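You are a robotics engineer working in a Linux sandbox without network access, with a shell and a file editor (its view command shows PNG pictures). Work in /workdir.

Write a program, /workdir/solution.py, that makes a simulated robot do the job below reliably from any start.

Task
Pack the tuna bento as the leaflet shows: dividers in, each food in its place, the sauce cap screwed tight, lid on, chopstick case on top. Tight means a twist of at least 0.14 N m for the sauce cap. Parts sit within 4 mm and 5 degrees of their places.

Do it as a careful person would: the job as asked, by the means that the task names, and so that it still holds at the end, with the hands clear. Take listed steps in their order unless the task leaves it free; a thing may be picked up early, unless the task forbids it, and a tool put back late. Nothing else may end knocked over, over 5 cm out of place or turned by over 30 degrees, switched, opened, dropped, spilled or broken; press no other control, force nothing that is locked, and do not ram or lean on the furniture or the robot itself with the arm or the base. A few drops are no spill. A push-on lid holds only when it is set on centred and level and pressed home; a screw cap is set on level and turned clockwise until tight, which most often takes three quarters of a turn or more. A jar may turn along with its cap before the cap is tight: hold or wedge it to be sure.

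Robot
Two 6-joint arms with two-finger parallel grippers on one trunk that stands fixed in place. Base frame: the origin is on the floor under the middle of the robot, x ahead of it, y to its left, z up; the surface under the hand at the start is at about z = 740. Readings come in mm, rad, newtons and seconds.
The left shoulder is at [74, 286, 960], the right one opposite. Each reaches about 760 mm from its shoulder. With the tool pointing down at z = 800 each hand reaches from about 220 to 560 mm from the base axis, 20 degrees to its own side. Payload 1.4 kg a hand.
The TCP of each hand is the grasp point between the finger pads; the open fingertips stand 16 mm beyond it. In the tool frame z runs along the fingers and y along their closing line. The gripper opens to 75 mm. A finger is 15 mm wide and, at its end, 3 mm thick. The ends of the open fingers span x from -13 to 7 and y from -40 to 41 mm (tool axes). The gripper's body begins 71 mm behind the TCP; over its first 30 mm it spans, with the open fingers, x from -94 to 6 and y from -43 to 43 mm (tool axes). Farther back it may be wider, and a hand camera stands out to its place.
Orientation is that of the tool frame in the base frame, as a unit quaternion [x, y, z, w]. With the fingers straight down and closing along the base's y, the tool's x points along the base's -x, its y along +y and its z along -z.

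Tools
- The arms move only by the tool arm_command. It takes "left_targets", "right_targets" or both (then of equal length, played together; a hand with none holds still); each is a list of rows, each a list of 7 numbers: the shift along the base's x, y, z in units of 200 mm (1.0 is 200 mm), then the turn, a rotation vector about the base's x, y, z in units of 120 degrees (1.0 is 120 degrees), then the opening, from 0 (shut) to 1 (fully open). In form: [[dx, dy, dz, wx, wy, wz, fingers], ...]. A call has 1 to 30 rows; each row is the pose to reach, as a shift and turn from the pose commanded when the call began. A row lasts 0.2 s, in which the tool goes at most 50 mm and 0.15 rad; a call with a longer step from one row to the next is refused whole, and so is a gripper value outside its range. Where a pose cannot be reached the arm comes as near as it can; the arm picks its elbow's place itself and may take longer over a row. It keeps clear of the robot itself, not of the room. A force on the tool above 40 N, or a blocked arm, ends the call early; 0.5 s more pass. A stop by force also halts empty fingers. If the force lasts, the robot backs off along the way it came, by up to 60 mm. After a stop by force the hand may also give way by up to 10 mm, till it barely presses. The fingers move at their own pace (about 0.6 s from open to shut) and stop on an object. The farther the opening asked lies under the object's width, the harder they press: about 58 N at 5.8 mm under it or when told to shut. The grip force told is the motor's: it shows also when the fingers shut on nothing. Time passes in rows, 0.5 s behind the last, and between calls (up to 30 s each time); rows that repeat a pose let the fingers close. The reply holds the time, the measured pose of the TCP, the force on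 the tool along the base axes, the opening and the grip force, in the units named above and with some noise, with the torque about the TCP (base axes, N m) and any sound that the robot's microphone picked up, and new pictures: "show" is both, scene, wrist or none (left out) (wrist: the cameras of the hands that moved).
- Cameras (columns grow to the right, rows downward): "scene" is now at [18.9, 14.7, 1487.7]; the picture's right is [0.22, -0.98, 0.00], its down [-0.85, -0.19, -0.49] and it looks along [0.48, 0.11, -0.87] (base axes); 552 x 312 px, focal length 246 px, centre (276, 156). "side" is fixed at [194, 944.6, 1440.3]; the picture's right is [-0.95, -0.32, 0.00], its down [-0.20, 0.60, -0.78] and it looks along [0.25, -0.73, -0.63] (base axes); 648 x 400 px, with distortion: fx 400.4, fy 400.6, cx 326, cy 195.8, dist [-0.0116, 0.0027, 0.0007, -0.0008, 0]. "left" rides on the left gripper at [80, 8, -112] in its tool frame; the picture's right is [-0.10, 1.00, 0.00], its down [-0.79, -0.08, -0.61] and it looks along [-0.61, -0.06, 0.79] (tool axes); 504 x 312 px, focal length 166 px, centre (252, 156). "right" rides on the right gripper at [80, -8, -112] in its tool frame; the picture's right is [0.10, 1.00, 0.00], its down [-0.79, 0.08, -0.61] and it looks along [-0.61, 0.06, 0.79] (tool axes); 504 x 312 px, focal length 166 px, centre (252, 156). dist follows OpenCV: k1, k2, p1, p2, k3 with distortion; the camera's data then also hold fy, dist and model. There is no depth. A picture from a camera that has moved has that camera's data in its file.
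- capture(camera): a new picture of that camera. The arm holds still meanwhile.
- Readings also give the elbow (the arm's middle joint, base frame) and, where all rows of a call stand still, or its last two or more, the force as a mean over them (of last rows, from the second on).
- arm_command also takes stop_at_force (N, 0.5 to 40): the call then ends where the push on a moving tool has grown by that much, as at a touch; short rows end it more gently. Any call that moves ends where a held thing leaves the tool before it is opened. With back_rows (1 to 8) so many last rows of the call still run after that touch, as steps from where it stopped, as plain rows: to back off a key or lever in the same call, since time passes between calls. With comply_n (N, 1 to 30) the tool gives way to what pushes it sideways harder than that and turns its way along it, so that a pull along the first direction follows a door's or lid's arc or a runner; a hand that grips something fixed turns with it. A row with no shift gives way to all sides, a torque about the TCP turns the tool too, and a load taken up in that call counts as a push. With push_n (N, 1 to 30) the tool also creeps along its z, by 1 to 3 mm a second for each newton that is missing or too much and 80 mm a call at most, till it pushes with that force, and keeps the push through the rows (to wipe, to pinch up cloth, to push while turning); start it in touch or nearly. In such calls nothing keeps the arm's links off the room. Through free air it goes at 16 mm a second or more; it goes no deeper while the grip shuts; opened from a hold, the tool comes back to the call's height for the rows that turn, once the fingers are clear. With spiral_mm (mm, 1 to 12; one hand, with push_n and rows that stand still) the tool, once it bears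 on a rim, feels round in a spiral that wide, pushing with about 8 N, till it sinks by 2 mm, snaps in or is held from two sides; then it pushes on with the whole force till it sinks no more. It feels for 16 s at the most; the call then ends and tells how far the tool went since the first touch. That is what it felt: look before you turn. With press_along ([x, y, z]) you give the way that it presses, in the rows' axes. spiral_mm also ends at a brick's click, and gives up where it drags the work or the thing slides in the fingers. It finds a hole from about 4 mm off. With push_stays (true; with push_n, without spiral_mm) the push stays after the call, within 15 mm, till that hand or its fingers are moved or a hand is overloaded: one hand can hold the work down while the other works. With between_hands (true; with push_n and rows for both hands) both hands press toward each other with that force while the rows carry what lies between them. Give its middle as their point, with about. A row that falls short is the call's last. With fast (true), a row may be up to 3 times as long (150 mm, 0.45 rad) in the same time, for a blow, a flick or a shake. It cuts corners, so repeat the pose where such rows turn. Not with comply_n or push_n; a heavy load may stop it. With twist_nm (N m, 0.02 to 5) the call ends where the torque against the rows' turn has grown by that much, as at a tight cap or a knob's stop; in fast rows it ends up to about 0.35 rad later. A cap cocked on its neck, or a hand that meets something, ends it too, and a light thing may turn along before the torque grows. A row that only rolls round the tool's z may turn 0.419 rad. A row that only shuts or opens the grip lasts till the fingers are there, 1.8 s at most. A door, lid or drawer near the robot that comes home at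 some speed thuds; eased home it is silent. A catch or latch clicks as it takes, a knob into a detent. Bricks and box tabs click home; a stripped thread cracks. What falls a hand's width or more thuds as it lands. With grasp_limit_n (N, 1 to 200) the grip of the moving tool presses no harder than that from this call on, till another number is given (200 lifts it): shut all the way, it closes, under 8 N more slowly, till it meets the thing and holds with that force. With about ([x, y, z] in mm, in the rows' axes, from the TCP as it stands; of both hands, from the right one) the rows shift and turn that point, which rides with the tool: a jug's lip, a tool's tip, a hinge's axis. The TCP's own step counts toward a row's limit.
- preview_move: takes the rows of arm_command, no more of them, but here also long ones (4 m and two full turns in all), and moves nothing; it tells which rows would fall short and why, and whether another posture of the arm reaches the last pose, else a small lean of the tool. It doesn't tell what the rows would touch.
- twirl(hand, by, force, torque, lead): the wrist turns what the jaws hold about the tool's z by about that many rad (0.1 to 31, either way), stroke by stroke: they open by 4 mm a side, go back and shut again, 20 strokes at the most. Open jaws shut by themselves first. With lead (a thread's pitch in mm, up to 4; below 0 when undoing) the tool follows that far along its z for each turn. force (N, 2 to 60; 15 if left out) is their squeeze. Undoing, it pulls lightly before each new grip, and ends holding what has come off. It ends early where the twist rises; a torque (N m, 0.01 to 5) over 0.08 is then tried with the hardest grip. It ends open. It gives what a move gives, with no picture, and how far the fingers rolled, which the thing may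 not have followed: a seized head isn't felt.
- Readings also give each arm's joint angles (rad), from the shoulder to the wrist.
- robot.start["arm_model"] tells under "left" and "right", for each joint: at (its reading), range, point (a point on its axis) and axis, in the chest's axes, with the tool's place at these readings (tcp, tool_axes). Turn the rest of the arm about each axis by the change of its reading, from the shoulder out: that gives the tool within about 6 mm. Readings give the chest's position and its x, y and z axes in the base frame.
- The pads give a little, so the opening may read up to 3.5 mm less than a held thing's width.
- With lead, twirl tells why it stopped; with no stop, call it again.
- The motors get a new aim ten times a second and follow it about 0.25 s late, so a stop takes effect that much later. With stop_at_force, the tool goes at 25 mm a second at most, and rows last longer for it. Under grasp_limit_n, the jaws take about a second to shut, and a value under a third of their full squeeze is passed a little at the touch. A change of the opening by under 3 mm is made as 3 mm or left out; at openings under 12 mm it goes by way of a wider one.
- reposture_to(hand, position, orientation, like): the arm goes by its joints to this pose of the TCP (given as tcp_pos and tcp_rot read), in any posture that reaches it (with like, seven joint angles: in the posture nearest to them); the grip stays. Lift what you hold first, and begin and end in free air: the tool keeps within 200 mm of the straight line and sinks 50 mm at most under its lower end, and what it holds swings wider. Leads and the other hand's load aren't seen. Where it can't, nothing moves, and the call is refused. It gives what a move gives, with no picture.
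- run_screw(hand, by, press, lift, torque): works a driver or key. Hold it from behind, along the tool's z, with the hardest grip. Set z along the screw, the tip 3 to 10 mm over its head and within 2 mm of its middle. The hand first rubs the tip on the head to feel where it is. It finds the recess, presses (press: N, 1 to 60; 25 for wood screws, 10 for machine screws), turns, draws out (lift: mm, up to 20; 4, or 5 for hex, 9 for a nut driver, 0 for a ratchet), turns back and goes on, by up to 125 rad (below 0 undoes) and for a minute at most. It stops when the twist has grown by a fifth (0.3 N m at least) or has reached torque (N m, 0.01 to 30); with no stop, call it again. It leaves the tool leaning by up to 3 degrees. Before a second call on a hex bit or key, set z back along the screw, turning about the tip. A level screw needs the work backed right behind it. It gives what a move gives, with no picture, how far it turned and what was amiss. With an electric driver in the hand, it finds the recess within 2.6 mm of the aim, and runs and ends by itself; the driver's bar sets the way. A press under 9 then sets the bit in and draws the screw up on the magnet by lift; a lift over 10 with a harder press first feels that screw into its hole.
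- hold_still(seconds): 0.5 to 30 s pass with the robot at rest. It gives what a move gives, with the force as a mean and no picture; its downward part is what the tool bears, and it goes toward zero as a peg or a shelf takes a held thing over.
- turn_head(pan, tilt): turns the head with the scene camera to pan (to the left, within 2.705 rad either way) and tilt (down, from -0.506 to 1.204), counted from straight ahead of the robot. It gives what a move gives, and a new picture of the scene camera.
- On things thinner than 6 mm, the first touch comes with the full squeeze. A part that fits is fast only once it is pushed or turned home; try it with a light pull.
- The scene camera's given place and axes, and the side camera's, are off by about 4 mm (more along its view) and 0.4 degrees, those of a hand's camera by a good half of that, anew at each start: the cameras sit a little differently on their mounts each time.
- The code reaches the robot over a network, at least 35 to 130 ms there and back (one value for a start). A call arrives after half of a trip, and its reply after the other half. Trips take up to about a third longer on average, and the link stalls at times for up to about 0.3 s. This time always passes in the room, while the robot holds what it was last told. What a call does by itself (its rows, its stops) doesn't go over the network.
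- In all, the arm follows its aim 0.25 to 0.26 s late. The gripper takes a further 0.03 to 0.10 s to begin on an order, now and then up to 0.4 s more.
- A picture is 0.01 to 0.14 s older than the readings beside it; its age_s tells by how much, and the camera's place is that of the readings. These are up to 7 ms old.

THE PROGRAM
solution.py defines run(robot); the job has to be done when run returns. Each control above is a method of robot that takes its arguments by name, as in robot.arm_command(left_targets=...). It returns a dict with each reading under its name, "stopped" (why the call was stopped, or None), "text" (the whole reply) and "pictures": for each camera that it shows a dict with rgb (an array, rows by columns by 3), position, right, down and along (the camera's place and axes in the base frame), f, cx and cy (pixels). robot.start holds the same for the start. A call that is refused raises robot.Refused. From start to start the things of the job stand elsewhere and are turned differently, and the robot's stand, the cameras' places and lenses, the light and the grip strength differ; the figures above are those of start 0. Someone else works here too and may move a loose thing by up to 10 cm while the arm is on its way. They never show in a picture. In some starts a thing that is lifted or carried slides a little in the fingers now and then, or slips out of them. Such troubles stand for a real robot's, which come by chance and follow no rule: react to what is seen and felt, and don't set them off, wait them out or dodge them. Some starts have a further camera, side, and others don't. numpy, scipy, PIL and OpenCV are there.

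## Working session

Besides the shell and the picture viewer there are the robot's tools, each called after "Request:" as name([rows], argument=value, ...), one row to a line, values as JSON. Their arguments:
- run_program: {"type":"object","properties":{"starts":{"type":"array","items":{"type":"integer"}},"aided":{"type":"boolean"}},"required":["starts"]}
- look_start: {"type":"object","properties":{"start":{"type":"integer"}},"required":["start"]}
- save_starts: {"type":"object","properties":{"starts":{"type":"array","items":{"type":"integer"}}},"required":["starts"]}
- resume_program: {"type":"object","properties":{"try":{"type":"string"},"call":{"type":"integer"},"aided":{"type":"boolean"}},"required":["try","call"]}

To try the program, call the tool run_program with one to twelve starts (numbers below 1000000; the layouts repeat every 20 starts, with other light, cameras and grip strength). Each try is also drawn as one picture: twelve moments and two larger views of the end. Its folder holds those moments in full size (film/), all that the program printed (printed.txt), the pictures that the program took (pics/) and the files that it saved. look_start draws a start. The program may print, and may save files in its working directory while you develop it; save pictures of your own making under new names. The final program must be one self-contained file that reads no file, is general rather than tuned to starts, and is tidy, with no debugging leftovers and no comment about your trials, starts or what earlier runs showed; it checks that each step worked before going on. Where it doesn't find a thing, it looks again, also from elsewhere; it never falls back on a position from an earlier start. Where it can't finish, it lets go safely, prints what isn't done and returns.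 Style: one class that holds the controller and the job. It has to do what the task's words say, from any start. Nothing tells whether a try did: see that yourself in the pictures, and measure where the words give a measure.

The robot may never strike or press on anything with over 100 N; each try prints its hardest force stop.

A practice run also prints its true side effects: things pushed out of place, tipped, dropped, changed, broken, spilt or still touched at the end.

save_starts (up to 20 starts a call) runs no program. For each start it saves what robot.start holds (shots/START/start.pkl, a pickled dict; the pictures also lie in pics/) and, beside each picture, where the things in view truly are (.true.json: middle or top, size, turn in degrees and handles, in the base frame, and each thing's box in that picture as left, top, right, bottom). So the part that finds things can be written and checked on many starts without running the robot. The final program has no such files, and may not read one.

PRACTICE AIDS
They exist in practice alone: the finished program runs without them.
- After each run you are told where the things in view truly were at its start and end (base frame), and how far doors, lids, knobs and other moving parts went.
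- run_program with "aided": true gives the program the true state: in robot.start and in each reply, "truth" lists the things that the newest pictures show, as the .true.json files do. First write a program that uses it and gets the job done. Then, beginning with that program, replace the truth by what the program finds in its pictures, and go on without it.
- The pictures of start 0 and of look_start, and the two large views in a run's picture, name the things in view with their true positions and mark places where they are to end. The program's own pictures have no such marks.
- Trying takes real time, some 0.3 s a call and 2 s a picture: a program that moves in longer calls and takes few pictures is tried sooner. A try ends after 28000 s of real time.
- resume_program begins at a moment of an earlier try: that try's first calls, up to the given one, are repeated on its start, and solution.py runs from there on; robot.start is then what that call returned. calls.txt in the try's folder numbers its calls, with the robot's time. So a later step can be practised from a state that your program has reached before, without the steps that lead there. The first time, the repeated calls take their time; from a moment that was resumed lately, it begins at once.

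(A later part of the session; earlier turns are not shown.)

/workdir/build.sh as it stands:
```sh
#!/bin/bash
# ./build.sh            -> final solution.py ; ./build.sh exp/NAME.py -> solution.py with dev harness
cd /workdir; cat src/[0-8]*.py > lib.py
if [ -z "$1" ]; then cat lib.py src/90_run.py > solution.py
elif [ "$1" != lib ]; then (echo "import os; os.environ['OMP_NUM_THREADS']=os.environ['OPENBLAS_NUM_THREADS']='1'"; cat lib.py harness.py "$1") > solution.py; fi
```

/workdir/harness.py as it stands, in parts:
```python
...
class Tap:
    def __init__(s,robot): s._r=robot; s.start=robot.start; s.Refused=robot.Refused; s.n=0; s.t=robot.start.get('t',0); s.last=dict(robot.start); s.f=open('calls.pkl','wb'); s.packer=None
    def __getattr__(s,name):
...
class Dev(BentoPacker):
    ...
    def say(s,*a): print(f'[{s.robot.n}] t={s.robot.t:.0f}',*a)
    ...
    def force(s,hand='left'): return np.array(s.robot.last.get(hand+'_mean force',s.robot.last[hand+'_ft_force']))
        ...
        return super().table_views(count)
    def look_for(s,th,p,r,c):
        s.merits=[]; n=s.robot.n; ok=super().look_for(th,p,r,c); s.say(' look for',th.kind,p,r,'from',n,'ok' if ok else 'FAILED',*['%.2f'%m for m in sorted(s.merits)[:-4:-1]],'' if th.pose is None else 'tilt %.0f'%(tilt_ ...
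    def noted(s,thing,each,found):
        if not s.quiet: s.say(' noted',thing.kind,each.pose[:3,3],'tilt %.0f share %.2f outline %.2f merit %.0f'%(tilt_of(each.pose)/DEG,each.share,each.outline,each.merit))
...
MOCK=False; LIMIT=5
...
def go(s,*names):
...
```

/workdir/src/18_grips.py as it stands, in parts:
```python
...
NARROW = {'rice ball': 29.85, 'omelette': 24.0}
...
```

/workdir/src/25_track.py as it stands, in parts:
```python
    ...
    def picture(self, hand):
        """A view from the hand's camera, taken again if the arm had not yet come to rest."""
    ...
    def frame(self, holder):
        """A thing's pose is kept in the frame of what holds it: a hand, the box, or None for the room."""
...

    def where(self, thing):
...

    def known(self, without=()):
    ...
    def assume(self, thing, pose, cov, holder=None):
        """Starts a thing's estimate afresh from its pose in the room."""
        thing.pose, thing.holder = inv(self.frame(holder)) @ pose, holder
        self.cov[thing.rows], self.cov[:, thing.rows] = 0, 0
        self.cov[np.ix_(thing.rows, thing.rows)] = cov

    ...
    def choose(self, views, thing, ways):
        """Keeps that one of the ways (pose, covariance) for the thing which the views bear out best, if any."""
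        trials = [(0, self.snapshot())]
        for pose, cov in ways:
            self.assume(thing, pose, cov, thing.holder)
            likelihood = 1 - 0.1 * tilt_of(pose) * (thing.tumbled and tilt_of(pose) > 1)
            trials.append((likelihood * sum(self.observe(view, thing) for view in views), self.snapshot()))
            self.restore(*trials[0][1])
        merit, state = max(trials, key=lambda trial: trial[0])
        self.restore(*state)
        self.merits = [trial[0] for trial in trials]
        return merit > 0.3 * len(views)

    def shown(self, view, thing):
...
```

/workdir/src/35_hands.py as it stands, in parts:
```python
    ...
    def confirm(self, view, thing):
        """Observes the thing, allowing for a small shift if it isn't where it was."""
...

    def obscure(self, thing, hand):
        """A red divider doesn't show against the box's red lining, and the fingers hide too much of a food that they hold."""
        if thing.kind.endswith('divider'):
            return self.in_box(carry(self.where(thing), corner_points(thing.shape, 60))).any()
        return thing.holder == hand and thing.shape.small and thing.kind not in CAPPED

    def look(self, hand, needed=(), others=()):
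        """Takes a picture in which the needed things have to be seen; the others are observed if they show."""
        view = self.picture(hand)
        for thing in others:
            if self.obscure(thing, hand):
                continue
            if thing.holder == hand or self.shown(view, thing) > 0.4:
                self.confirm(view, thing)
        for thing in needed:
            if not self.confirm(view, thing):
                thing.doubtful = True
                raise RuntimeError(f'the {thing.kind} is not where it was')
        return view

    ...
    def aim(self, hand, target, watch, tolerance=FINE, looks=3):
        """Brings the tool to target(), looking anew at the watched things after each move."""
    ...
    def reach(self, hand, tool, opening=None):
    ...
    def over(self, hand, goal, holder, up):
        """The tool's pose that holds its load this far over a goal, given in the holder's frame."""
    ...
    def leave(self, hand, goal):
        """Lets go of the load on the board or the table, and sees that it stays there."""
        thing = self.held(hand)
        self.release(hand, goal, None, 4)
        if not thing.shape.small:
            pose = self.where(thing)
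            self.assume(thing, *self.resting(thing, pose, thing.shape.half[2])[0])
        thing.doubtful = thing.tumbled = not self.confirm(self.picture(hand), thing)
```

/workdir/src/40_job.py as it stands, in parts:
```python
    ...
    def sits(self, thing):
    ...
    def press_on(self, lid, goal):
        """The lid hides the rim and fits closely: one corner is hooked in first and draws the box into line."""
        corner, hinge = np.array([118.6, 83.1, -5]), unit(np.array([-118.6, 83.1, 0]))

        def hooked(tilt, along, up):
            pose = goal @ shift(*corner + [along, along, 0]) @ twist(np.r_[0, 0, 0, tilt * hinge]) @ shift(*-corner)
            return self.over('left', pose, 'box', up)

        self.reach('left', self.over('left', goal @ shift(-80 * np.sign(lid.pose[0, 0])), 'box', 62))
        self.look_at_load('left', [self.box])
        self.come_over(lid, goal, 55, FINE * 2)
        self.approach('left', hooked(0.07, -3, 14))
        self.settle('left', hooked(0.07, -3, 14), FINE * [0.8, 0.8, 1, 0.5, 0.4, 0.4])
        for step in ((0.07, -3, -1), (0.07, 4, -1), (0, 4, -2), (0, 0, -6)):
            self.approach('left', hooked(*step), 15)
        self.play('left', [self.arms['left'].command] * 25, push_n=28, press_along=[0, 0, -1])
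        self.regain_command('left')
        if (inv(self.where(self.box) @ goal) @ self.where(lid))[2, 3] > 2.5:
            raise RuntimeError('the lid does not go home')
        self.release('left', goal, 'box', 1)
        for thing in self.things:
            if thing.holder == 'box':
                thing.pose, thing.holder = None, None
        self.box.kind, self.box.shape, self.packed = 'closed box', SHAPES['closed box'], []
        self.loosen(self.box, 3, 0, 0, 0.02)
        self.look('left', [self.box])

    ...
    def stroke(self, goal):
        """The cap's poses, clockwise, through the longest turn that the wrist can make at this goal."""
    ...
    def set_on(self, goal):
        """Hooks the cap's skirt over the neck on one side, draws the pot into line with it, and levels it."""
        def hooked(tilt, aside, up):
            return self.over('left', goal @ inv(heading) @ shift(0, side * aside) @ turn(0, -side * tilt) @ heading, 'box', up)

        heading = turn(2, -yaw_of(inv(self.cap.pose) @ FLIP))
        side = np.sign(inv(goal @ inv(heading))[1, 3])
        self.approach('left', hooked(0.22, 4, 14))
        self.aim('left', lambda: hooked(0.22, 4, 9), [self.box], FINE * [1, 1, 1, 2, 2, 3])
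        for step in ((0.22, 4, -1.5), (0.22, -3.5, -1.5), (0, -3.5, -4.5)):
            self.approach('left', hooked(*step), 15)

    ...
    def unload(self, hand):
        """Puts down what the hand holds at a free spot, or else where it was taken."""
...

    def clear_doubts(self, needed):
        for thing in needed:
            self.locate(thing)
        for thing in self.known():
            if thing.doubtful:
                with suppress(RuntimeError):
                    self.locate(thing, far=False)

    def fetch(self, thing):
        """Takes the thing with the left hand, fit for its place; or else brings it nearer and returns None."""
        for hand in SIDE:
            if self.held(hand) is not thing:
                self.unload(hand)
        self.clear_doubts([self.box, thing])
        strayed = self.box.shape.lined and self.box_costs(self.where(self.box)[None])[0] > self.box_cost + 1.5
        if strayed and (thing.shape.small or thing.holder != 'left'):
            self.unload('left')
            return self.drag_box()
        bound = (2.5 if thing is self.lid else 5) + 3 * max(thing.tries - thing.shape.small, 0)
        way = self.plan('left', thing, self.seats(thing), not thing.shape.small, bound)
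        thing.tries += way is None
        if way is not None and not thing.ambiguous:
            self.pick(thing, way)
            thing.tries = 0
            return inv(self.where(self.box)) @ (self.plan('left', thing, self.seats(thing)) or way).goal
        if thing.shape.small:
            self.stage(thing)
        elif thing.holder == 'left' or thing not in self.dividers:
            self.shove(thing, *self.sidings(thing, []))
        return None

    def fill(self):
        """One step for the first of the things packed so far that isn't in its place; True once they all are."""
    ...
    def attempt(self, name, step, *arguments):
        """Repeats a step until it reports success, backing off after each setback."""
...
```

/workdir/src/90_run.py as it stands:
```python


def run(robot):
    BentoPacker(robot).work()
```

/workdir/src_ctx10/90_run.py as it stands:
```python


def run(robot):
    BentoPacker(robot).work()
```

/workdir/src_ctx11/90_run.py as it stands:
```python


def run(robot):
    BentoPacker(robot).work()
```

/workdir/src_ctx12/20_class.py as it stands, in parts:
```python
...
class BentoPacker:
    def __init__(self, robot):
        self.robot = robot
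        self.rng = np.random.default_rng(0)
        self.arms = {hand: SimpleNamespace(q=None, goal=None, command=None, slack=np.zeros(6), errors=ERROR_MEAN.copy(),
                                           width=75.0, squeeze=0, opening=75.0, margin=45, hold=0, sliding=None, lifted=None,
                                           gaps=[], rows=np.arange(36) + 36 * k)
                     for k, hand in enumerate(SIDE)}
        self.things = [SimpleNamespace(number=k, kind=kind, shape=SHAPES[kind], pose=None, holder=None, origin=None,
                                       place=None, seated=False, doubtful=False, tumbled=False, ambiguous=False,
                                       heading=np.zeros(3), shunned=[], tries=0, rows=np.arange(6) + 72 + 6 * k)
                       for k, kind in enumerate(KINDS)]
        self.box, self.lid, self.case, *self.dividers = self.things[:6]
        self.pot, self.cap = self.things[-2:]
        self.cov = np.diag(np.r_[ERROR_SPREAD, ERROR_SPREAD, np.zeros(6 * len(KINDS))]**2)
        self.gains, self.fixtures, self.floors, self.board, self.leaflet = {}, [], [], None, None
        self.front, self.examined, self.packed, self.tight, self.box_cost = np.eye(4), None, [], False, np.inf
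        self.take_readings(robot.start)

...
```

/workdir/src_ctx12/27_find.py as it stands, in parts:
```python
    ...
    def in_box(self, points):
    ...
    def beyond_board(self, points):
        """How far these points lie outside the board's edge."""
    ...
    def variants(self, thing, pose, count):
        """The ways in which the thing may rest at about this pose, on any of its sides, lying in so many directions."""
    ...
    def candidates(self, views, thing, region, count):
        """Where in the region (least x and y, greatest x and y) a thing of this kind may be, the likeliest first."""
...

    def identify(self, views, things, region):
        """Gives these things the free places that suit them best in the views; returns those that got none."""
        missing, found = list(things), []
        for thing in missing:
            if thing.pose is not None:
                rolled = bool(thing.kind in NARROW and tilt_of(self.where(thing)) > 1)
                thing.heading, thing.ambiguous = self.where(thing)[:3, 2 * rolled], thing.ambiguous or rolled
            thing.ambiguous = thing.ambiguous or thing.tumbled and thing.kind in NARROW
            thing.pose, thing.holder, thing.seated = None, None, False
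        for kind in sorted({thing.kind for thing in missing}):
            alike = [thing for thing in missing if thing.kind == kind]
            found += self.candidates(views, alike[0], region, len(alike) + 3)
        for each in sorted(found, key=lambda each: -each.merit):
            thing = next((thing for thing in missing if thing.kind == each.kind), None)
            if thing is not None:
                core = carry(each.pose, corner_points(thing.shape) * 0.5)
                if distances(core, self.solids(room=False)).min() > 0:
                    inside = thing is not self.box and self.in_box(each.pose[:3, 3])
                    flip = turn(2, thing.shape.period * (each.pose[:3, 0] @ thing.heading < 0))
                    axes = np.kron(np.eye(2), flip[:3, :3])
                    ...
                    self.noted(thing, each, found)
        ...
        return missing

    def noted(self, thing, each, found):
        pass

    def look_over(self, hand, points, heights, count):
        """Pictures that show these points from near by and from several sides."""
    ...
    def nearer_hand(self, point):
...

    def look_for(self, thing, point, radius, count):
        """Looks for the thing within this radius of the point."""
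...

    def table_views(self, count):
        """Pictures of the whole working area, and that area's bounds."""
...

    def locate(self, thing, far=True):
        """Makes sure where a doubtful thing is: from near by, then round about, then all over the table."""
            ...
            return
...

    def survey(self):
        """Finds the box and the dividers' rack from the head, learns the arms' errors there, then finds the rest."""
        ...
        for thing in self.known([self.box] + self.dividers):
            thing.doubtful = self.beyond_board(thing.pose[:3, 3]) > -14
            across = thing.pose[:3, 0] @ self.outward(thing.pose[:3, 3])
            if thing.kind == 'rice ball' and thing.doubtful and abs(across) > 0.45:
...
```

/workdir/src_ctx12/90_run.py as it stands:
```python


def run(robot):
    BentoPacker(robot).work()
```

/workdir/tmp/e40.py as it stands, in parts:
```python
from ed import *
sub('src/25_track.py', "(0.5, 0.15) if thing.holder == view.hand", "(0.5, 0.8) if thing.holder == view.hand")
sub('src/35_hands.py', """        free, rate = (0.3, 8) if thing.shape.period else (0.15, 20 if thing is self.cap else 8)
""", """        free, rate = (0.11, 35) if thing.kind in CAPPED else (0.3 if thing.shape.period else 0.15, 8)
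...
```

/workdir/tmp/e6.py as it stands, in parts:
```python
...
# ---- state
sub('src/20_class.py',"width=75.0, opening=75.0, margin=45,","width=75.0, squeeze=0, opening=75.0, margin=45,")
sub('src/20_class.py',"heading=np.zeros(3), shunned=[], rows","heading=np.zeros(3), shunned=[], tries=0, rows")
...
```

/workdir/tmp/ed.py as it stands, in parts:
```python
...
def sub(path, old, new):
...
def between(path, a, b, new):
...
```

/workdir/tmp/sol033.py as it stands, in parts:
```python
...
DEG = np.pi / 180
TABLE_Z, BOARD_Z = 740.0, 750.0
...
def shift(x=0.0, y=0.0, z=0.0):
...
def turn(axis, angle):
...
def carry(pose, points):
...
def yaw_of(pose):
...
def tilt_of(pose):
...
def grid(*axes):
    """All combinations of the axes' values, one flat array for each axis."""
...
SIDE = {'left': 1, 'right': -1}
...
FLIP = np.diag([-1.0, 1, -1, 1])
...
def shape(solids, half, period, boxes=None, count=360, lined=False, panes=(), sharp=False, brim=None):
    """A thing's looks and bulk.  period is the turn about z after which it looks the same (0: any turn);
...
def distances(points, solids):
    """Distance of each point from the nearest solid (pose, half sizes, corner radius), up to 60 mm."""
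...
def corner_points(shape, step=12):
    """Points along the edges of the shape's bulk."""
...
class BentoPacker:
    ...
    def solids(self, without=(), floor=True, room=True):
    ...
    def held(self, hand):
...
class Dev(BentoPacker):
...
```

```bash
cd /workdir && grep -n "choose(\|look_for(\|locate(\|identify(\|table_views(" src/*.py harness.py mock.py tmp/rp.py tmp/r1.py | grep -v "def "; cat tmp/rp.py tmp/r1.py; cat src/15_vision.py | sed -n 1,135p
```

```text
src/27_find.py:170:        if not views or self.identify(views, [thing], np.r_[point[:2] - radius, point[:2] + radius]):
src/27_find.py:173:        thing.doubtful, self.examined = not self.choose(views, thing, ways), thing
src/27_find.py:192:            if thing.shape.small and self.look_for(thing, point, 30, 2):
src/27_find.py:194:            if not self.look_for(thing, point, 140, 3):
src/27_find.py:200:                views, region = self.table_views(5)
src/27_find.py:201:                self.identify(views, [thing], region)
src/27_find.py:202:            if thing.pose is not None and self.look_for(thing, self.where(thing)[:3, 3], 30, 2):
src/27_find.py:214:            if not self.identify(views, [self.box], (200, -400, 800, 600)):
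src/27_find.py:235:        views, region = self.table_views(5)
src/27_find.py:237:        self.identify(views, [self.lid, self.case], region)
src/27_find.py:238:        self.identify(views, [thing for thing in self.things if thing.shape.small], region)
src/40_job.py:419:            self.locate(thing)
src/40_job.py:423:                    self.locate(thing, far=False)
harness.py:86:        return super().table_views(count)
harness.py:88:        s.merits=[]; n=s.robot.n; ok=super().look_for(th,p,r,c); s.say(' look for',th.kind,p,r,'from',n,'ok' if ok else 'FAILED',*['%.2f'%m for m in sorted(s.merits)[:-4:-1]],'' if th.pose is None else 'tilt %.0f'%(tilt_of(s.where(th))/DEG)); return ok
"""replay(run, phase, until): re-runs the dev build on a try's recorded replies; returns the packer at that call"""
import os,sys,pickle,glob,json,importlib.util,cv2,numpy as np
os.environ['OMP_NUM_THREADS']=os.environ['OPENBLAS_NUM_THREADS']='1'
def stream(path):
    f=open(path,'rb')
    while True:
        try: yield pickle.load(f)
        except Exception: return
class Stop(BaseException): pass
def module(path='/workdir/solution.py'):
    spec=importlib.util.spec_from_file_location('sol',path); m=importlib.util.module_from_spec(spec); sys.modules['sol']=m; spec.loader.exec_module(m); return m
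class Replay:
    class Refused(Exception): pass
    def __init__(s,run,until):
        s.run=run; s.until=until; s.calls={c[0]:c for c in stream(run+'/calls.pkl')}; s.n=0
        s.start=s.calls[0][3] if 0 in s.calls else pickle.load(open('/workdir/shots/%s/start.pkl'%run.split('start')[-1],'rb')); s.files={}
        for cam in('left','right','scene'):
            F=sorted([f for f in glob.glob(f'{run}/pics/*_{cam}.png') if '/000_' not in f],key=lambda f:int(f.split('/')[-1].split('_')[0]))
            N=[n for n,name,kw,r in s.calls.values() if kw.get('camera')==cam or(name=='turn_head' and cam=='scene')]
            s.files.update({n:(cam,f) for n,f in zip(N[::-1],F[::-1])})
    def picture(s,n):
        cam,f=s.files[n]; j=json.load(open(f[:-3]+'json')); j['rgb']=cv2.imread(f)[...,::-1].copy(); return cam,j
    def __getattr__(s,name):
        def call(**kw):
            s.n+=1
            if s.n>s.until: raise Stop
            if s.n not in s.calls: raise s.Refused('recorded')
            _,was,_,r=s.calls[s.n]; r=dict(r)
            if was!=name: print('DIVERGED at',s.n,was,name); raise Stop
            if s.n in s.files: cam,j=s.picture(s.n); r['pictures']={cam:j}
            return r
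        return call
def replay(m,run,phase,until,hook=None):
    run='/workdir/runs/'+run.replace('_','_start'); os.makedirs('/workdir/tmp/rp',exist_ok=True); os.chdir('/workdir/tmp/rp')
    m.Dev.save=lambda s,name:None; r=Replay(run,until); s=m.Dev(r); s.quiet=True; N=list(m.phases(s)); k=N.index(phase)
    if k:
        s.load(f'{run}/{N[k-1]}.state'); r.n=s.robot.n=int([l for l in open(run+'/log.txt') if '===== '+phase in l][0].split(']')[0][1:])
    if hook: hook(s)
    try: m.go(s,*N[k:])
    except Stop: pass
    os.chdir('/workdir'); return s
from rp import *
m=module('/workdir/tmp/sol033.py'); K={}
def hook(s):
    old=s.candidates
    def cand(views,thing,region,count):
        f=old(views,thing,region,count); K['views'],K['region']=views,region
        if thing.kind in('pot','roll'): [print(thing.kind,e.pose[:3,3],'tilt %.0f share %.2f outline %.2f merit %.0f'%(m.tilt_of(e.pose)*57.3,e.share,e.outline,e.merit)) for e in f[:6]]
        return f
    s.candidates=cand
s=replay(m,'033_6','survey',59,hook)
for t in s.things: print(t.kind,None if t.pose is None else s.where(t)[:3,3])
print([v.n for v in K['views']])
# ---------------------------------------------------------------- pictures

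LEVELS = 44
CELL = 3.0
OPPONENT = np.array([[0.7, -0.7, 0], [0.4, 0.4, -0.8], [0.23, 0.23, 0.23]], np.float32)


def colour_features(rgb):
    total = rgb.sum(-1) + 30
    return 100 * np.stack([np.log(total / 480), (rgb[..., 0] - rgb[..., 1]) / total,
                           (rgb[..., 1] - rgb[..., 2]) / total], -1)


def colour_table():
    """For each material and colour bin: from 1 (looks like it) to -1 (looks like something else)."""
    level = (np.arange(LEVELS) + 0.5)**2 * 400 / LEVELS**2
    features = colour_features(np.c_[tuple(grid(level, level, level))])
    fits = []
    for values in COLOURS.values():
        mean, spread, (ya, yb, ab) = np.reshape(values, (3, 3))
        cov = np.outer(spread, spread) * [[1, ya, yb], [ya, 1, ab], [yb, ab, 1]] + np.diag([0, 0.4, 0.4])
        away = features - mean
        fits.append(-4 * np.log1p((away @ inv(cov) * away).sum(1) / 5) - np.log(np.linalg.det(cov)) / 2)
    fits = np.array(fits)
    rivals = [np.delete(fits, k, 0).max(0).clip(-13) for k in range(len(fits))]
    table = np.clip((fits - rivals + 1.2) / 2.5, -1, 1).astype(np.float32)
    glossy = [table[[MATERIALS.index(name) for name in names]].max(0) for names in GLOSSY.values()]
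    red, dark, glare = glossy[0], glossy[-2], np.minimum(glossy[-1], 0.1)
    return np.r_[table, glossy, [np.maximum(dark, glare), 0.6 * dark.clip(0), *[np.maximum(red, glare)] * 2]]


LIKENESS = colour_table()


def board_balance(pixels):
    """Gains that give the board its usual hue, from pixels most of which show it; None if they are too few."""
    pixels = pixels[(pixels[:, 1] > 50) & (pixels[:, 0] < 252)] + 1.0
    hue = pixels / pixels[:, 1:2] / [1.105, 1, 0.765]
    hue = hue[(abs(hue[:, 0] - 1) < 0.2) & (abs(hue[:, 2] - 1) < 0.25)]
    if len(hue) < 150:
        return None
    return 1 / np.median(hue[hue[:, 0] < np.quantile(hue[:, 0], 0.25) + 0.04], 0)


def make_view(picture):
    pose = shift(*picture['position'])
    pose[:3, :3] = Rotation.from_matrix(np.c_[picture['right'], picture['down'], picture['along']]).as_matrix()
    return SimpleNamespace(pose=pose, hand=None, f=picture['f'], centre=np.array([picture['cx'], picture['cy']]) - 0.5,
                           bins=picture['rgb'].reshape(-1, 3), free=np.ones(picture['rgb'].shape[:2], np.uint8))


def develop(view, rgb, gains):
    """Evens out light and colour cast, and sorts the pixels into colour bins."""
    rgb = rgb.astype(np.float32) * (gains * 105 / rgb.mean()).astype(np.float32)
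    level = np.minimum(np.sqrt(cv2.GaussianBlur(rgb, (0, 0), 0.5) / 400) * LEVELS, LEVELS - 1).astype(np.int32)
    view.bins = level.reshape(-1, 3) @ np.array([LEVELS**2, LEVELS, 1], np.int32)
    view.colour = cv2.GaussianBlur(rgb @ OPPONENT.T, (0, 0), 0.6)


def project(view, points):
    """Pixels of points given in the camera's frame."""
    return points[..., :2] / np.maximum(points[..., 2:], 1) * view.f + view.centre


def look_up(view, pixels):
    """Colour bins at these pixels, and whether the pixels show the room rather than the hand."""
    rows, columns = view.free.shape
    u, v = np.moveaxis((pixels + 0.5).astype(np.int32), -1, 0)
    inside = (u > 0) & (u < columns - 1) & (v > 0) & (v < rows - 1)
    index = np.where(inside, v * columns + u, 0)
    return view.bins[index], inside & (view.free.ravel()[index] > 0)


def mask_hand(view, opening):
    """Marks the pixels that the view's own fingers and gripper cover."""
    to_camera = inv(CAMERA_MOUNT[view.hand])
    parts = [finger[(finger[:, 2] <= top) & (finger[:, 2] >= top - 30)]
             for finger in finger_points(opening, 6) for top in (16, -2, -26, -44)]
    for part in parts + [np.c_[tuple(grid([-94, 8], [-48, 48], [-69, -101]))]]:
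        hull = cv2.convexHull(project(view, carry(to_camera, part)).round().astype(np.int32))
        cv2.fillConvexPoly(view.free, hull, 0)
        cv2.polylines(view.free, [hull], True, 0, 7)


def hidden(eye, points, blocks):
    """Which points lie behind one of the blocks, which are (inverse poses, half sizes)."""
    into, half = blocks
    if not len(half):
        return np.zeros(len(points), bool)
    start = carry(into, eye[None])
    ray = carry(into, points) - start + 1e-9
    enter, leave = (-np.sign(ray) * half[:, None] - start) / ray, (np.sign(ray) * half[:, None] - start) / ray
    enter, leave = enter.max(-1), leave.min(-1)
    return ((enter < leave) & (enter > 0) & (enter < 1 - 2.5 / norm(ray, axis=-1))).any(0)


def behind_wall(shape, pose, points):
    """Which of a lined shape's points its own walls hide."""
    walls = shape.boxes[:None if shape.lined else 0]
    return hidden(inv(pose)[:3, 3], points, (shift(*-walls[:, 0].T), walls[:, 1] - 1))


def agreement(view, shape, poses, blocks):
    """How many pixels speak for each pose less those against it, and how many pixels the shape covers in view.

    poses and blocks are in the camera's frame; what is hidden is judged at the first pose.
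    """
    points = carry(poses[0], shape.points)
    keep = (shape.normal[shape.face] @ poses[0, :3, :3].T * unit(points)).sum(1) < 0.45
    keep[keep] = ~hidden(np.zeros(3), points[keep], blocks)
    keep &= ~behind_wall(shape, poses[0], shape.points)
    poses, face = poses.astype(np.float32), shape.face[keep]
    points = carry(poses, shape.points[keep].astype(np.float32))
    normals = shape.normal[face].astype(np.float32) @ np.swapaxes(poses[:, :3, :3], 1, 2)
    bins, seen = look_up(view, project(view, points))
    cover = np.maximum(-np.einsum('pnk,pnk->pn', normals, points), 0) / np.maximum(points[..., 2], 30)**3
    cover = cover * (seen & (points[..., 2] > 30)) * shape.patch * view.f**2
    return (cover * LIKENESS[shape.material[face], bins]).sum(1), cover.sum(1)


def search(view, shape, pose, cov, blocks, rng, rounds=5, count=160):
    """The pose near this one (camera frame; cov in the shape's own) that the colours speak for most.

    Returns the pose, the agreeing area in square mm and the share of the visible area that agrees.
    """
    def rate(steps):
        return np.array(agreement(view, shape, pose @ twist(steps), blocks)) * (max(pose[2, 3], 30) / view.f)**2

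    size = 4 * np.prod(np.sort(shape.half)[1:])
    root = np.linalg.cholesky(cov + 1e-10 * np.eye(6))
    mean, spread = np.zeros(6), 1.3 * np.eye(6)
    for _ in range(rounds):
        draws = np.vstack([mean, mean + rng.standard_normal((count, 6)) @ spread.T])
        merit = 40 * rate(draws @ root.T)[0] / size - (draws**2).sum(1) / 2
        best = draws[np.argsort(-merit)[:count // 10]]
```

```bash
cd /workdir && cat > tmp/e41.py <<'EOF'
from ed import *
sub('src/20_class.py', "heading=np.zeros(3), shunned=[], tries=0, rows", "ignored=False, heading=np.zeros(3), shunned=[], tries=0,\n                                       rows")
sub('src/25_track.py', "        thing.pose, thing.holder = inv(self.frame(holder)) @ pose, holder\n", "        thing.pose, thing.holder, thing.ignored = inv(self.frame(holder)) @ pose, holder, False\n")
sub('src/25_track.py', '''for the thing which the views bear out best, if any."""''', '''for the thing which the views bear out best, and tells how well."""''')
sub('src/25_track.py', "        return merit > 0.3 * len(views)\n", "        return merit / len(views)\n")
between('src/27_find.py', "    def identify(self", "    def noted(self", '''    def forget(self, thing):
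        if thing.pose is not None:
            rolled = bool(thing.kind in NARROW and tilt_of(self.where(thing)) > 1)
            thing.heading, thing.ambiguous = self.where(thing)[:3, 2 * rolled], thing.ambiguous or rolled
        thing.ambiguous = thing.ambiguous or thing.tumbled and thing.kind in NARROW
        thing.pose, thing.holder, thing.seated = None, None, False

    def vacant(self, thing, pose):
        return distances(carry(pose, corner_points(thing.shape) * 0.5), self.solids(room=False)).min() > 0

    def identify(self, views, things, region):
        """Gives these things the free places that suit them best in the views; returns those that got none."""
        missing, found = list(things), []
        for thing in missing:
            self.forget(thing)
        for kind in sorted({thing.kind for thing in missing}):
            alike = [thing for thing in missing if thing.kind == kind]
            found += self.candidates(views, alike[0], region, len(alike) + 3)
        for each in sorted(found, key=lambda each: -each.merit):
            thing = next((thing for thing in missing if thing.kind == each.kind), None)
            if thing is not None and self.vacant(thing, each.pose):
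                inside = thing is not self.box and self.in_box(each.pose[:3, 3])
                flip = turn(2, thing.shape.period * (each.pose[:3, 0] @ thing.heading < 0))
                axes = np.kron(np.eye(2), flip[:3, :3])
                self.assume(thing, each.pose @ flip, axes.T @ each.cov @ axes, 'box' if inside else None)
                self.noted(thing, each, found)
                missing = [other for other in missing if other is not thing]
        return missing

''')
between('src/27_find.py', "    def look_for(self", "    def table_views(self", '''    def views_round(self, thing, point, radius):
        """Pictures that show the thing if it is within this radius of the point, and that area's bounds."""
        extent, low = (radius, 800) if thing.shape.small else (radius + 100, 890)
        spots = np.c_[tuple(grid(*(np.linspace(-0.7, 0.7, 4) * extent + point[k] for k in (0, 1)), [BOARD_Z + 25]))]
        views = self.look_over(self.nearer_hand(point), spots, (low, low + 60 + radius / 2), 2 + (radius > 50))
        return views, np.r_[point[:2] - radius, point[:2] + radius]

    def look_for(self, thing, point, radius):
        """Looks for the thing within this radius of the point, and tells how well the pictures bear it out."""
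        views, region = self.views_round(thing, point, radius)
        if not views or self.identify(views, [thing], region):
            return 0
        self.examined = thing
        return self.choose(views, thing, self.variants(thing, self.where(thing), 12))

''')
between('src/27_find.py', "    def locate(self", "    def survey(self", '''    def likely_spots(self, thing, views, region):
        spots = []
        for each in self.candidates(views, thing, region, 6) if views else []:
            if self.vacant(thing, each.pose) and all(norm(each.pose[:3, 3] - spot) > 25 for spot in spots):
                spots.append(each.pose[:3, 3])
        return spots

    def leads(self, thing):
        """Where to look for the thing, within what radius and how sure to be of it: where it was, then round about,
        then all over the table.  Wood and lacquer may pass for tuna, which therefore has to be seen better."""
        sure = 0.44 if thing.kind == 'tuna' else 0.3
        if thing.pose is not None:
            point = self.where(thing)[:3, 3]
            yield point, 30 if thing.shape.small else 140, sure
            if thing.shape.small:
                for spot in self.likely_spots(thing, *self.views_round(thing, point, 140))[:2]:
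                    yield spot, 30, sure
        for needed in (sure, 0.3):
            for spot in self.likely_spots(thing, *self.table_views(5))[:4]:
                yield spot, 30, needed
            thing.tumbled = True

    def locate(self, thing):
        """Makes sure where an unknown or doubtful thing is."""
        if thing.holder in SIDE or thing.pose is not None and not thing.doubtful:
            return
        if any(self.held('left') is each for each in (self.box, self.lid)):
            self.unload('left')
        for point, radius, needed in self.leads(thing):
            if self.look_for(thing, point, radius) > needed:
                thing.doubtful = False
                return
            self.forget(thing)
        thing.ignored = True
        raise RuntimeError(f'the {thing.kind} is not to be found')

''')
sub('src/27_find.py', "            thing.doubtful = self.beyond_board(thing.pose[:3, 3]) > -14\n", "            thing.doubtful = self.beyond_board(thing.pose[:3, 3]) > -14 or thing is self.pot\n")
between('src/40_job.py', "    def clear_doubts(self", "    def fetch(self", '''    def clear_doubts(self, needed):
        """Finds the needed things, and then whatever else the hands might run into unawares."""
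        for thing in needed:
            self.locate(thing)
        for thing in self.things:
            if not thing.ignored:
                with suppress(RuntimeError):
                    self.locate(thing)

''')
sub('src/40_job.py', "                thing.pose, thing.holder = None, None\n", "                thing.pose, thing.holder, thing.ignored = None, None, True\n")
sub('src/35_hands.py', "    def obscure(self", '''    def mistrust(self, thing):
        """Something is amiss at this thing: it is to be looked at anew, and so is what may have got next to it."""
        for other in self.known():
            near = norm((self.where(other) - self.where(thing))[:3, 3]) < 150
            other.doubtful = other.doubtful or other is thing or near and other.shape.small and other.holder is None

    def obscure(self''')
sub('src/35_hands.py', """            thing.doubtful = True
            raise RuntimeError(f'the fingers did not close""", """            self.mistrust(thing)
            raise RuntimeError(f'the fingers did not close""")
sub('src/35_hands.py', """            thing.doubtful = True
            raise RuntimeError(f'the fingers do not get round""", """            self.mistrust(thing)
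            raise RuntimeError(f'the fingers do not get round""")
sub('src/35_hands.py', """        thing.doubtful = thing.tumbled = not self.confirm(self.picture(hand), thing)
""", """        thing.doubtful = thing.tumbled = not self.confirm(self.picture(hand), thing)
""")
between('src/40_job.py', "        def hooked(tilt, aside, up):\n            return self.over('left', goal @ inv(heading)", "        self.approach('left', hooked(0.22, 4, 14))", '''        def hooked(tilt, aside, up):
            pose = goal @ heading @ shift(0, side * aside) @ turn(0, -side * tilt) @ inv(heading)
            return self.over('left', pose, 'box', up)

        heading = turn(2, yaw_of(inv(self.cap.pose) @ FLIP))
        side = np.sign(inv(goal @ heading)[1, 3])
''')
between('harness.py', "    def look_for(s,th,p,r,c):", "    def noted(s,", '''    def look_for(s,th,p,r):
        s.merits=[]; n=s.robot.n; ok=super().look_for(th,p,r); s.say(' look for',th.kind,p,r,'from',n,'%.2f'%ok,'' if th.pose is None else 'tilt %.0f'%(tilt_of(s.where(th))/DEG)); return ok
    def sees_pot(s,goal):
        ok=super().sees_pot(goal); s.say(' SEES POT',ok,s.pot.pose[:3,3],'%.2f %.2f'%s.stats[:2]); return ok
    def turn_down(s,arc):
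        th=s.held('left'); rel=lambda:(inv(s.where(s.box))@s.where(th))[:3,3]-arc[0,:3,3]; old=s.approach; out=[rel()]
        def approach(*a): old(*a); out.append(rel()); out.append('F%.0f'%s.force()[2])
        s.approach=approach
        try: super().turn_down(arc)
        finally: del s.approach; s.say(' TURN',th.kind,len(arc),*out)
''')
sub('harness.py', "s.f=open('calls.pkl','wb'); s.packer=None", "s.f=open('calls.pkl','wb'); s.packer=None; MOCK or pickle.dump((0,'start',{},{k:v for k,v in robot.start.items() if k not in('pictures',)}),s.f)")
EOF
python tmp/e41.py && cat > exp/c1.py <<'EOF'
def experiment(s):
    s.quiet=True; go(s,'survey','box','pot'); s.say('===== cap'); cap,pot=s.cap,s.pot; res=[]
    def ready():
        if not s.fill(): return False
        cap.place=shift(*pot.pose[:2,3],pot.place[2,3]+19.3)
        return s.fetch(cap) is not None
    rng=np.random.default_rng(int(s.robot.start['left_tcp_pos'][0]*10)); trials=[(m,r) for r in (0,3,1.5,3,4.5,2) for m in('hook','direct')]
    for method,radius in trials:
        s.setbacks=0; s.attempt('ready',ready)
        start=s.stroke(cap.place)[0]; pot.doubtful=not s.sees_pot(start)
        if not s.sits(pot): s.say('pot off'); continue
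        a=rng.uniform(0,7); off=radius*np.array([np.cos(a),np.sin(a)]); p0=pot.pose[:2,3].copy()
        arc=s.stroke(shift(*pot.pose[:2,3]+off,cap.place[2,3]))
        if method=='hook': s.set_on(arc[0])
        else: s.approach('left',s.over('left',arc[0],'box',8)); s.aim('left',lambda:s.over('left',arc[0],'box',5),[s.box])
        s.turn_down(arc); caught=not s.sees_pot(start)
        side=inv(arc[0]@turn(2,yaw_of(inv(cap.pose)@FLIP))); 
        s.say('RESULT',method,radius,'tool xy',side[:2,:2]@off*[1,np.sign(side[1,3])],'caught' if caught else 'MISSED %s'%(pot.pose[:2,3]-p0),'grip tilt %.1f'%(tilt_of(inv(cap.pose)@FLIP)/DEG),cap.pose[:3,3]); res.append((method[0],radius,int(caught)))
        for k in range(4*caught):
            back=s.stroke(shift(*pot.place[:2,3],cap.place[2,3]))[::-1]
            s.reach('left',s.over('left',back[0],'box',40)); s.turn_down(back)
            pot.pose=pot.place.copy()
            if s.sees_pot(start): s.say(' undone in',k+1); break
        else:
            if caught: s.say('cannot undo'); break
    print(res,file=sys.__stdout__)
EOF
./build.sh exp/j1.py && timeout 500 python mock.py 2 2>&1 | tail -25 | cut -c1-200
```

```text
During handling of the above exception, another exception occurred:

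Traceback (most recent call last):
  File "/workdir/solution.py", line 2603, in run
    try: experiment(s)
         ~~~~~~~~~~^^^
  File "/workdir/solution.py", line 2607, in experiment
    s.quiet=True; go(s,*resume(s))
                  ~~^^^^^^^^^^^^^^
  File "/workdir/solution.py", line 2591, in go
    s.say('=====',name); s.setbacks=s.sweeps=0; phases(s)[name](); s.save(name); s.done=name
                                                ~~~~~~~~~~~~~~~^^
  File "/workdir/solution.py", line 2588, in <lambda>
    cap=lambda:s.attempt('cap',s.seal_pot),check=lambda:s.attempt('check',s.check_over),lid=pack('lid'),case=pack('case'))
               ~~~~~~~~~^^^^^^^^^^^^^^^^^^
  File "/workdir/solution.py", line 2416, in attempt
    self.back_off()
    ~~~~~~~~~~~~~^^
  File "/workdir/solution.py", line 2559, in back_off
    if s.setbacks>LIMIT: raise KeyError('too many setbacks')
                         ^^^^^^^^^^^^^^^^^^^^^^^^^^^^^^^^^^^
KeyError: 'too many setbacks'

[731] t=1343 done pot KeyError: 'too many setbacks' real 35 cpu 35
   sim 1343 s, cpu 35 s
```

```bash
cd /workdir && timeout 500 python mock.py 2 2>&1 | grep -A40 "===== cap" | cut -c1-200 | head -30; grep -n "observe\|confirm\|def " mock.py | head -30
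```

```text
[593] t=1017 ===== cap
[593] t=1017 PICK cap right [ 262.3 -302.3  755.8] tilt 0 tool tilt 0 askew 0 open 59/39 cost 0.2/0.5 -> [346.6  18.  754.8] yaw 75 tilt 0
[602] t=1035  grasp miss [ 0.1  0.1 -0.1 -0.   0.  -0. ] width 38.8 force 0
[612] t=1055 PICK cap left [346.6  17.9 754.8] tilt 0 tool tilt 0 askew 0 open 59/39 cost 0.5/0.5 -> [422.4 224.  793.8] yaw -75 tilt 0
[620] t=1073  grasp miss [-0.   0.1 -0.  -0.  -0.   0. ] width 38.8 force 0
[625] t=1086  SEES POT True [ 81.  -43.1  -3. ] 0.68 0.97
[637] t=1114  TURN cap 41 [ 0.7 -3.4 -4.4] [  1.   -0.2 -22. ] F0 [ 1.  -0.3 -3. ] F0
[641] t=1128  SEES POT True [ 81.  -43.1  -3. ] 0.68 0.97
cap: the cap has not caught the thread
[641] t=1128 setback 1
[643] t=1129  SEES POT True [ 81.  -43.1  -3. ] 0.68 0.97
[655] t=1157  TURN cap 41 [ 0.7 -3.4 -4.4] [  1.   -0.2 -22. ] F0 [ 1.  -0.3 -3. ] F0
[659] t=1171  SEES POT True [ 81.  -43.1  -3. ] 0.68 0.97
cap: the cap has not caught the thread
[659] t=1171 setback 2
[661] t=1172  SEES POT True [ 81.  -43.1  -3. ] 0.68 0.97
[673] t=1200  TURN cap 41 [ 0.7 -3.4 -4.4] [  1.   -0.2 -22. ] F0 [ 1.  -0.3 -3. ] F0
[677] t=1214  SEES POT True [ 81.  -43.1  -3. ] 0.68 0.97
cap: the cap has not caught the thread
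[677] t=1214 setback 3
[679] t=1215  SEES POT True [ 81.  -43.1  -3. ] 0.68 0.97
[691] t=1243  TURN cap 41 [ 0.7 -3.4 -4.4] [  1.   -0.2 -22. ] F0 [ 1.  -0.3 -3. ] F0
[695] t=1257  SEES POT True [ 81.  -43.1  -3. ] 0.68 0.97
cap: the cap has not caught the thread
[695] t=1257 setback 4
[697] t=1258  SEES POT True [ 81.  -43.1  -3. ] 0.68 0.97
[709] t=1286  TURN cap 41 [ 0.7 -3.4 -4.4] [  1.   -0.2 -22. ] F0 [ 1.  -0.3 -3. ] F0
[713] t=1300  SEES POT True [ 81.  -43.1  -3. ] 0.68 0.97
cap: the cap has not caught the thread
[713] t=1300 setback 5
7:    def __init__(s,n):
11:    def reply(s):
16:    def reposture_to(s,hand,position,orientation):
18:    def arm_command(s,**kw):
30:    def capture(s,camera): s.t+=.3; return dict(pictures={camera:None})
31:    def turn_head(s,**k): return s.reply()
32:    def twirl(s,**k): return s.reply()
33:    def hold_still(s,**k): return s.reply()
36:S.Dev.observe=lambda s,v,t,*a,**k:True
39:def look_for(s,thing,*a): thing.doubtful=False; return True
46:def pack(s,kind):
52:def grasp(s,hand,thing,grip): s.robot._r.want=27.5 if getattr(thing,'lies',0) and grip.width<40 else min(grip.width,37 if 'closed' in thing.kind else 99); return _g(s,hand,thing,grip)
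54:def survey(s):
```

```bash
cd /workdir && sed -n 34,62p mock.py | cut -c1-220 && python - <<'EOF'
s=open('mock.py').read()
s=s.replace("def survey(s):","""_sp=S.Dev.sees_pot
def sees_pot(s,g): s.nsp=getattr(s,'nsp',0)+1; _sp(s,g); return s.nsp%2==1
S.Dev.sees_pot=sees_pot
def survey(s):""",1)
open('mock.py','w').write(s)
EOF
timeout 500 python mock.py 2 2>&1 | grep -A40 "===== cap" | cut -c1-200 | head -40
```

```text
S.MOCK=True
S.Dev.view_of=lambda s,c,p:SimpleNamespace(hand=c,q=s.arms[c].q,slack=s.arms[c].slack,n=0)
S.Dev.observe=lambda s,v,t,*a,**k:True
S.Dev.shown=lambda s,v,t:0
S.centre_on=lambda v,sh,p:(p,1)
def look_for(s,thing,*a): thing.doubtful=False; return True
S.Dev.look_for=look_for
_f=S.Dev.face_fan
S.Dev.face_fan=lambda s:True
S.lengthwise=lambda *a:0
S.Dev.hold_pot=lambda s:True
_p=S.Dev.pack
def pack(s,kind):
    if kind==os.environ.get('PUSH'): s.box.pose=shift(85,-35)@s.box.pose@turn(2,.65)
    _p(s,kind)
S.Dev.pack=pack
S.Dev.twist_tight=lambda s,t:True
_g=S.Dev.grasp
def grasp(s,hand,thing,grip): s.robot._r.want=27.5 if getattr(thing,'lies',0) and grip.width<40 else min(grip.width,37 if 'closed' in thing.kind else 99); return _g(s,hand,thing,grip)
S.Dev.grasp=grasp
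def survey(s):
    n=s.robot._r.n; arms=s.arms; s.load(f'/workdir/runs/{"023" if n<10 else "024"}_start{n}/survey.state'); s.arms=arms
    for a in arms.values(): a.margin=15
    for h in SIDE: s.arms[h].errors[:]=0
    T=s.robot.start['truth']; off=s.dividers[0].pose[:3,3]-[t for t in T if t['name']=='long divider'][0]['centre']; off[2]=0
    for th in s.things[1:3]+s.things[6:]:
        if th.pose is None: th.pose=shift(430,-300,767.8)@turn(1,np.pi/2)
        th.pose=shift(*-off)@th.pose; th.tumbled=False
    keep={id(t):t.pose for t in s.things}; s.from_truth(); s.set_room(s.dividers[0].pose@turn(2,np.pi/2))
[593] t=1017 ===== cap
[593] t=1017 PICK cap right [ 262.3 -302.3  755.8] tilt 0 tool tilt 0 askew 0 open 59/39 cost 0.2/0.5 -> [346.6  18.  754.8] yaw 75 tilt 0
[602] t=1035  grasp miss [ 0.1  0.1 -0.1 -0.   0.  -0. ] width 38.8 force 0
[612] t=1055 PICK cap left [346.6  17.9 754.8] tilt 0 tool tilt 0 askew 0 open 59/39 cost 0.5/0.5 -> [422.4 224.  793.8] yaw -75 tilt 0
[620] t=1073  grasp miss [-0.   0.1 -0.  -0.  -0.   0. ] width 38.8 force 0
[625] t=1086  SEES POT True [ 81.  -43.1  -3. ] 0.68 0.97
[637] t=1114  TURN cap 41 [ 0.7 -3.4 -4.4] [  1.   -0.2 -22. ] F0 [ 1.  -0.3 -3. ] F0
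[641] t=1128  SEES POT True [ 81.  -43.1  -3. ] 0.68 0.97
[647] t=1146  TURN closed pot 41 [-0.5  0.  39.9] [ -0.5  -0.  -22.1] F0 [ 1.  -0.3 -3. ] F0
[669] t=1191  release [-0.  -0.   2.5 -0.   0.  -0. ] width 38.8 
[673] t=1198 SITS closed pot [-0.  -0.1 -0. ] yaw 0.0 tilt 0.0  
[673] t=1198 state saved cap
[673] t=1198 ===== check
[675] t=1200 SITS tuna [ 0.8 -0.1  0. ] yaw 0.0 tilt 0.0  true [-164. -356.   -8.] yaw 56 tilt 0
[677] t=1203 SITS tuna [-0.8 -0.1  0. ] yaw -0.0 tilt 0.0  true [ -64. -392.   -8.] yaw -67 tilt 0
[679] t=1205 SITS tuna [-0.1 -0.1  0. ] yaw -0.0 tilt 0.0  true [ -40. -392.   -8.] yaw -67 tilt 0
[681] t=1207 SITS omelette [-0. -0.  0.] yaw 0.0 tilt 0.0  true [  11. -364.   -8.] yaw -55 tilt 0
[683] t=1209 SITS omelette [-0. -0.  0.] yaw 0.0 tilt 0.0  true [ -23. -364.   -8.] yaw -55 tilt 0
[685] t=1212 SITS rice ball [ 0.8 -0.1  0. ] yaw -0.0 tilt 0.0  true [ 130. -206.   -8.] yaw 88 tilt 0
[687] t=1214 SITS rice ball [ 0.  -0.1 -0. ] yaw 0.0 tilt 0.0  true [  94. -206.   -8.] yaw 88 tilt 0
[689] t=1218 SITS ginger cup [-0.8 -0.1  0. ] yaw 0.0 tilt 0.0  true [ -77. -383.   -8.] yaw 0 tilt 0
[691] t=1220 SITS bean cup [-0.  -0.1  0. ] yaw 0.0 tilt 0.0  true [-104. -439.   -8.] yaw -0 tilt 0
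[693] t=1222 SITS roll [ 0.8 -0.1  0. ] yaw 0.0 tilt 0.0  true [ 131. -465.  -14.] yaw 0 tilt 20
[695] t=1224 SITS roll [ 0.1 -0.2 -0. ] yaw 0.0 tilt 0.0  true [  95. -465.  -14.] yaw 0 tilt 20
[697] t=1227 SITS closed pot [-0.  -0.1 -0. ] yaw 0.0 tilt 0.0  
[697] t=1227 state saved check
[697] t=1227 ===== lid
[697] t=1227 PICK lid left [390.6 589.9 751. ] tilt 0 tool tilt 0 askew 0 open 53/33 cost 0.0/0.0 -> [465.5 305.  810. ] yaw -90 tilt 0
[704] t=1239  grasp miss [-0.  0. -0. -0. -0.  0.] width 33.0 force 0
[720] t=1271  release [-0.   0.1 -5.9  0.   0.  -0. ] width 33.0 true [-160.  349.  -46.] yaw -38 tilt 0
[723] t=1275 state saved lid
[723] t=1275 ===== case
[723] t=1275 PICK case left [285.5 320.  759. ] tilt 0 tool tilt 0 askew 0 open 42/22 cost 0.5/0.5 -> [465.5 305.  818. ] yaw -90 tilt 0
[730] t=1283  grasp miss [-0.1 -0.1 -0.   0.  -0.   0. ] width 22.0 force 0
[743] t=1313  release [-0.3 -1.3  1.2 -0.3  0.1  0. ] width 22.0 
[747] t=1318 SITS case [-0.3 -1.3  0. ] yaw 0.0 tilt 0.0  
[747] t=1318 state saved case
[747] t=1318 done case  real 38 cpu 38
   sim 1318 s, cpu 38 s
```

```bash
cd /workdir && ./build.sh exp/c1.py
```

```text
(no output)
```

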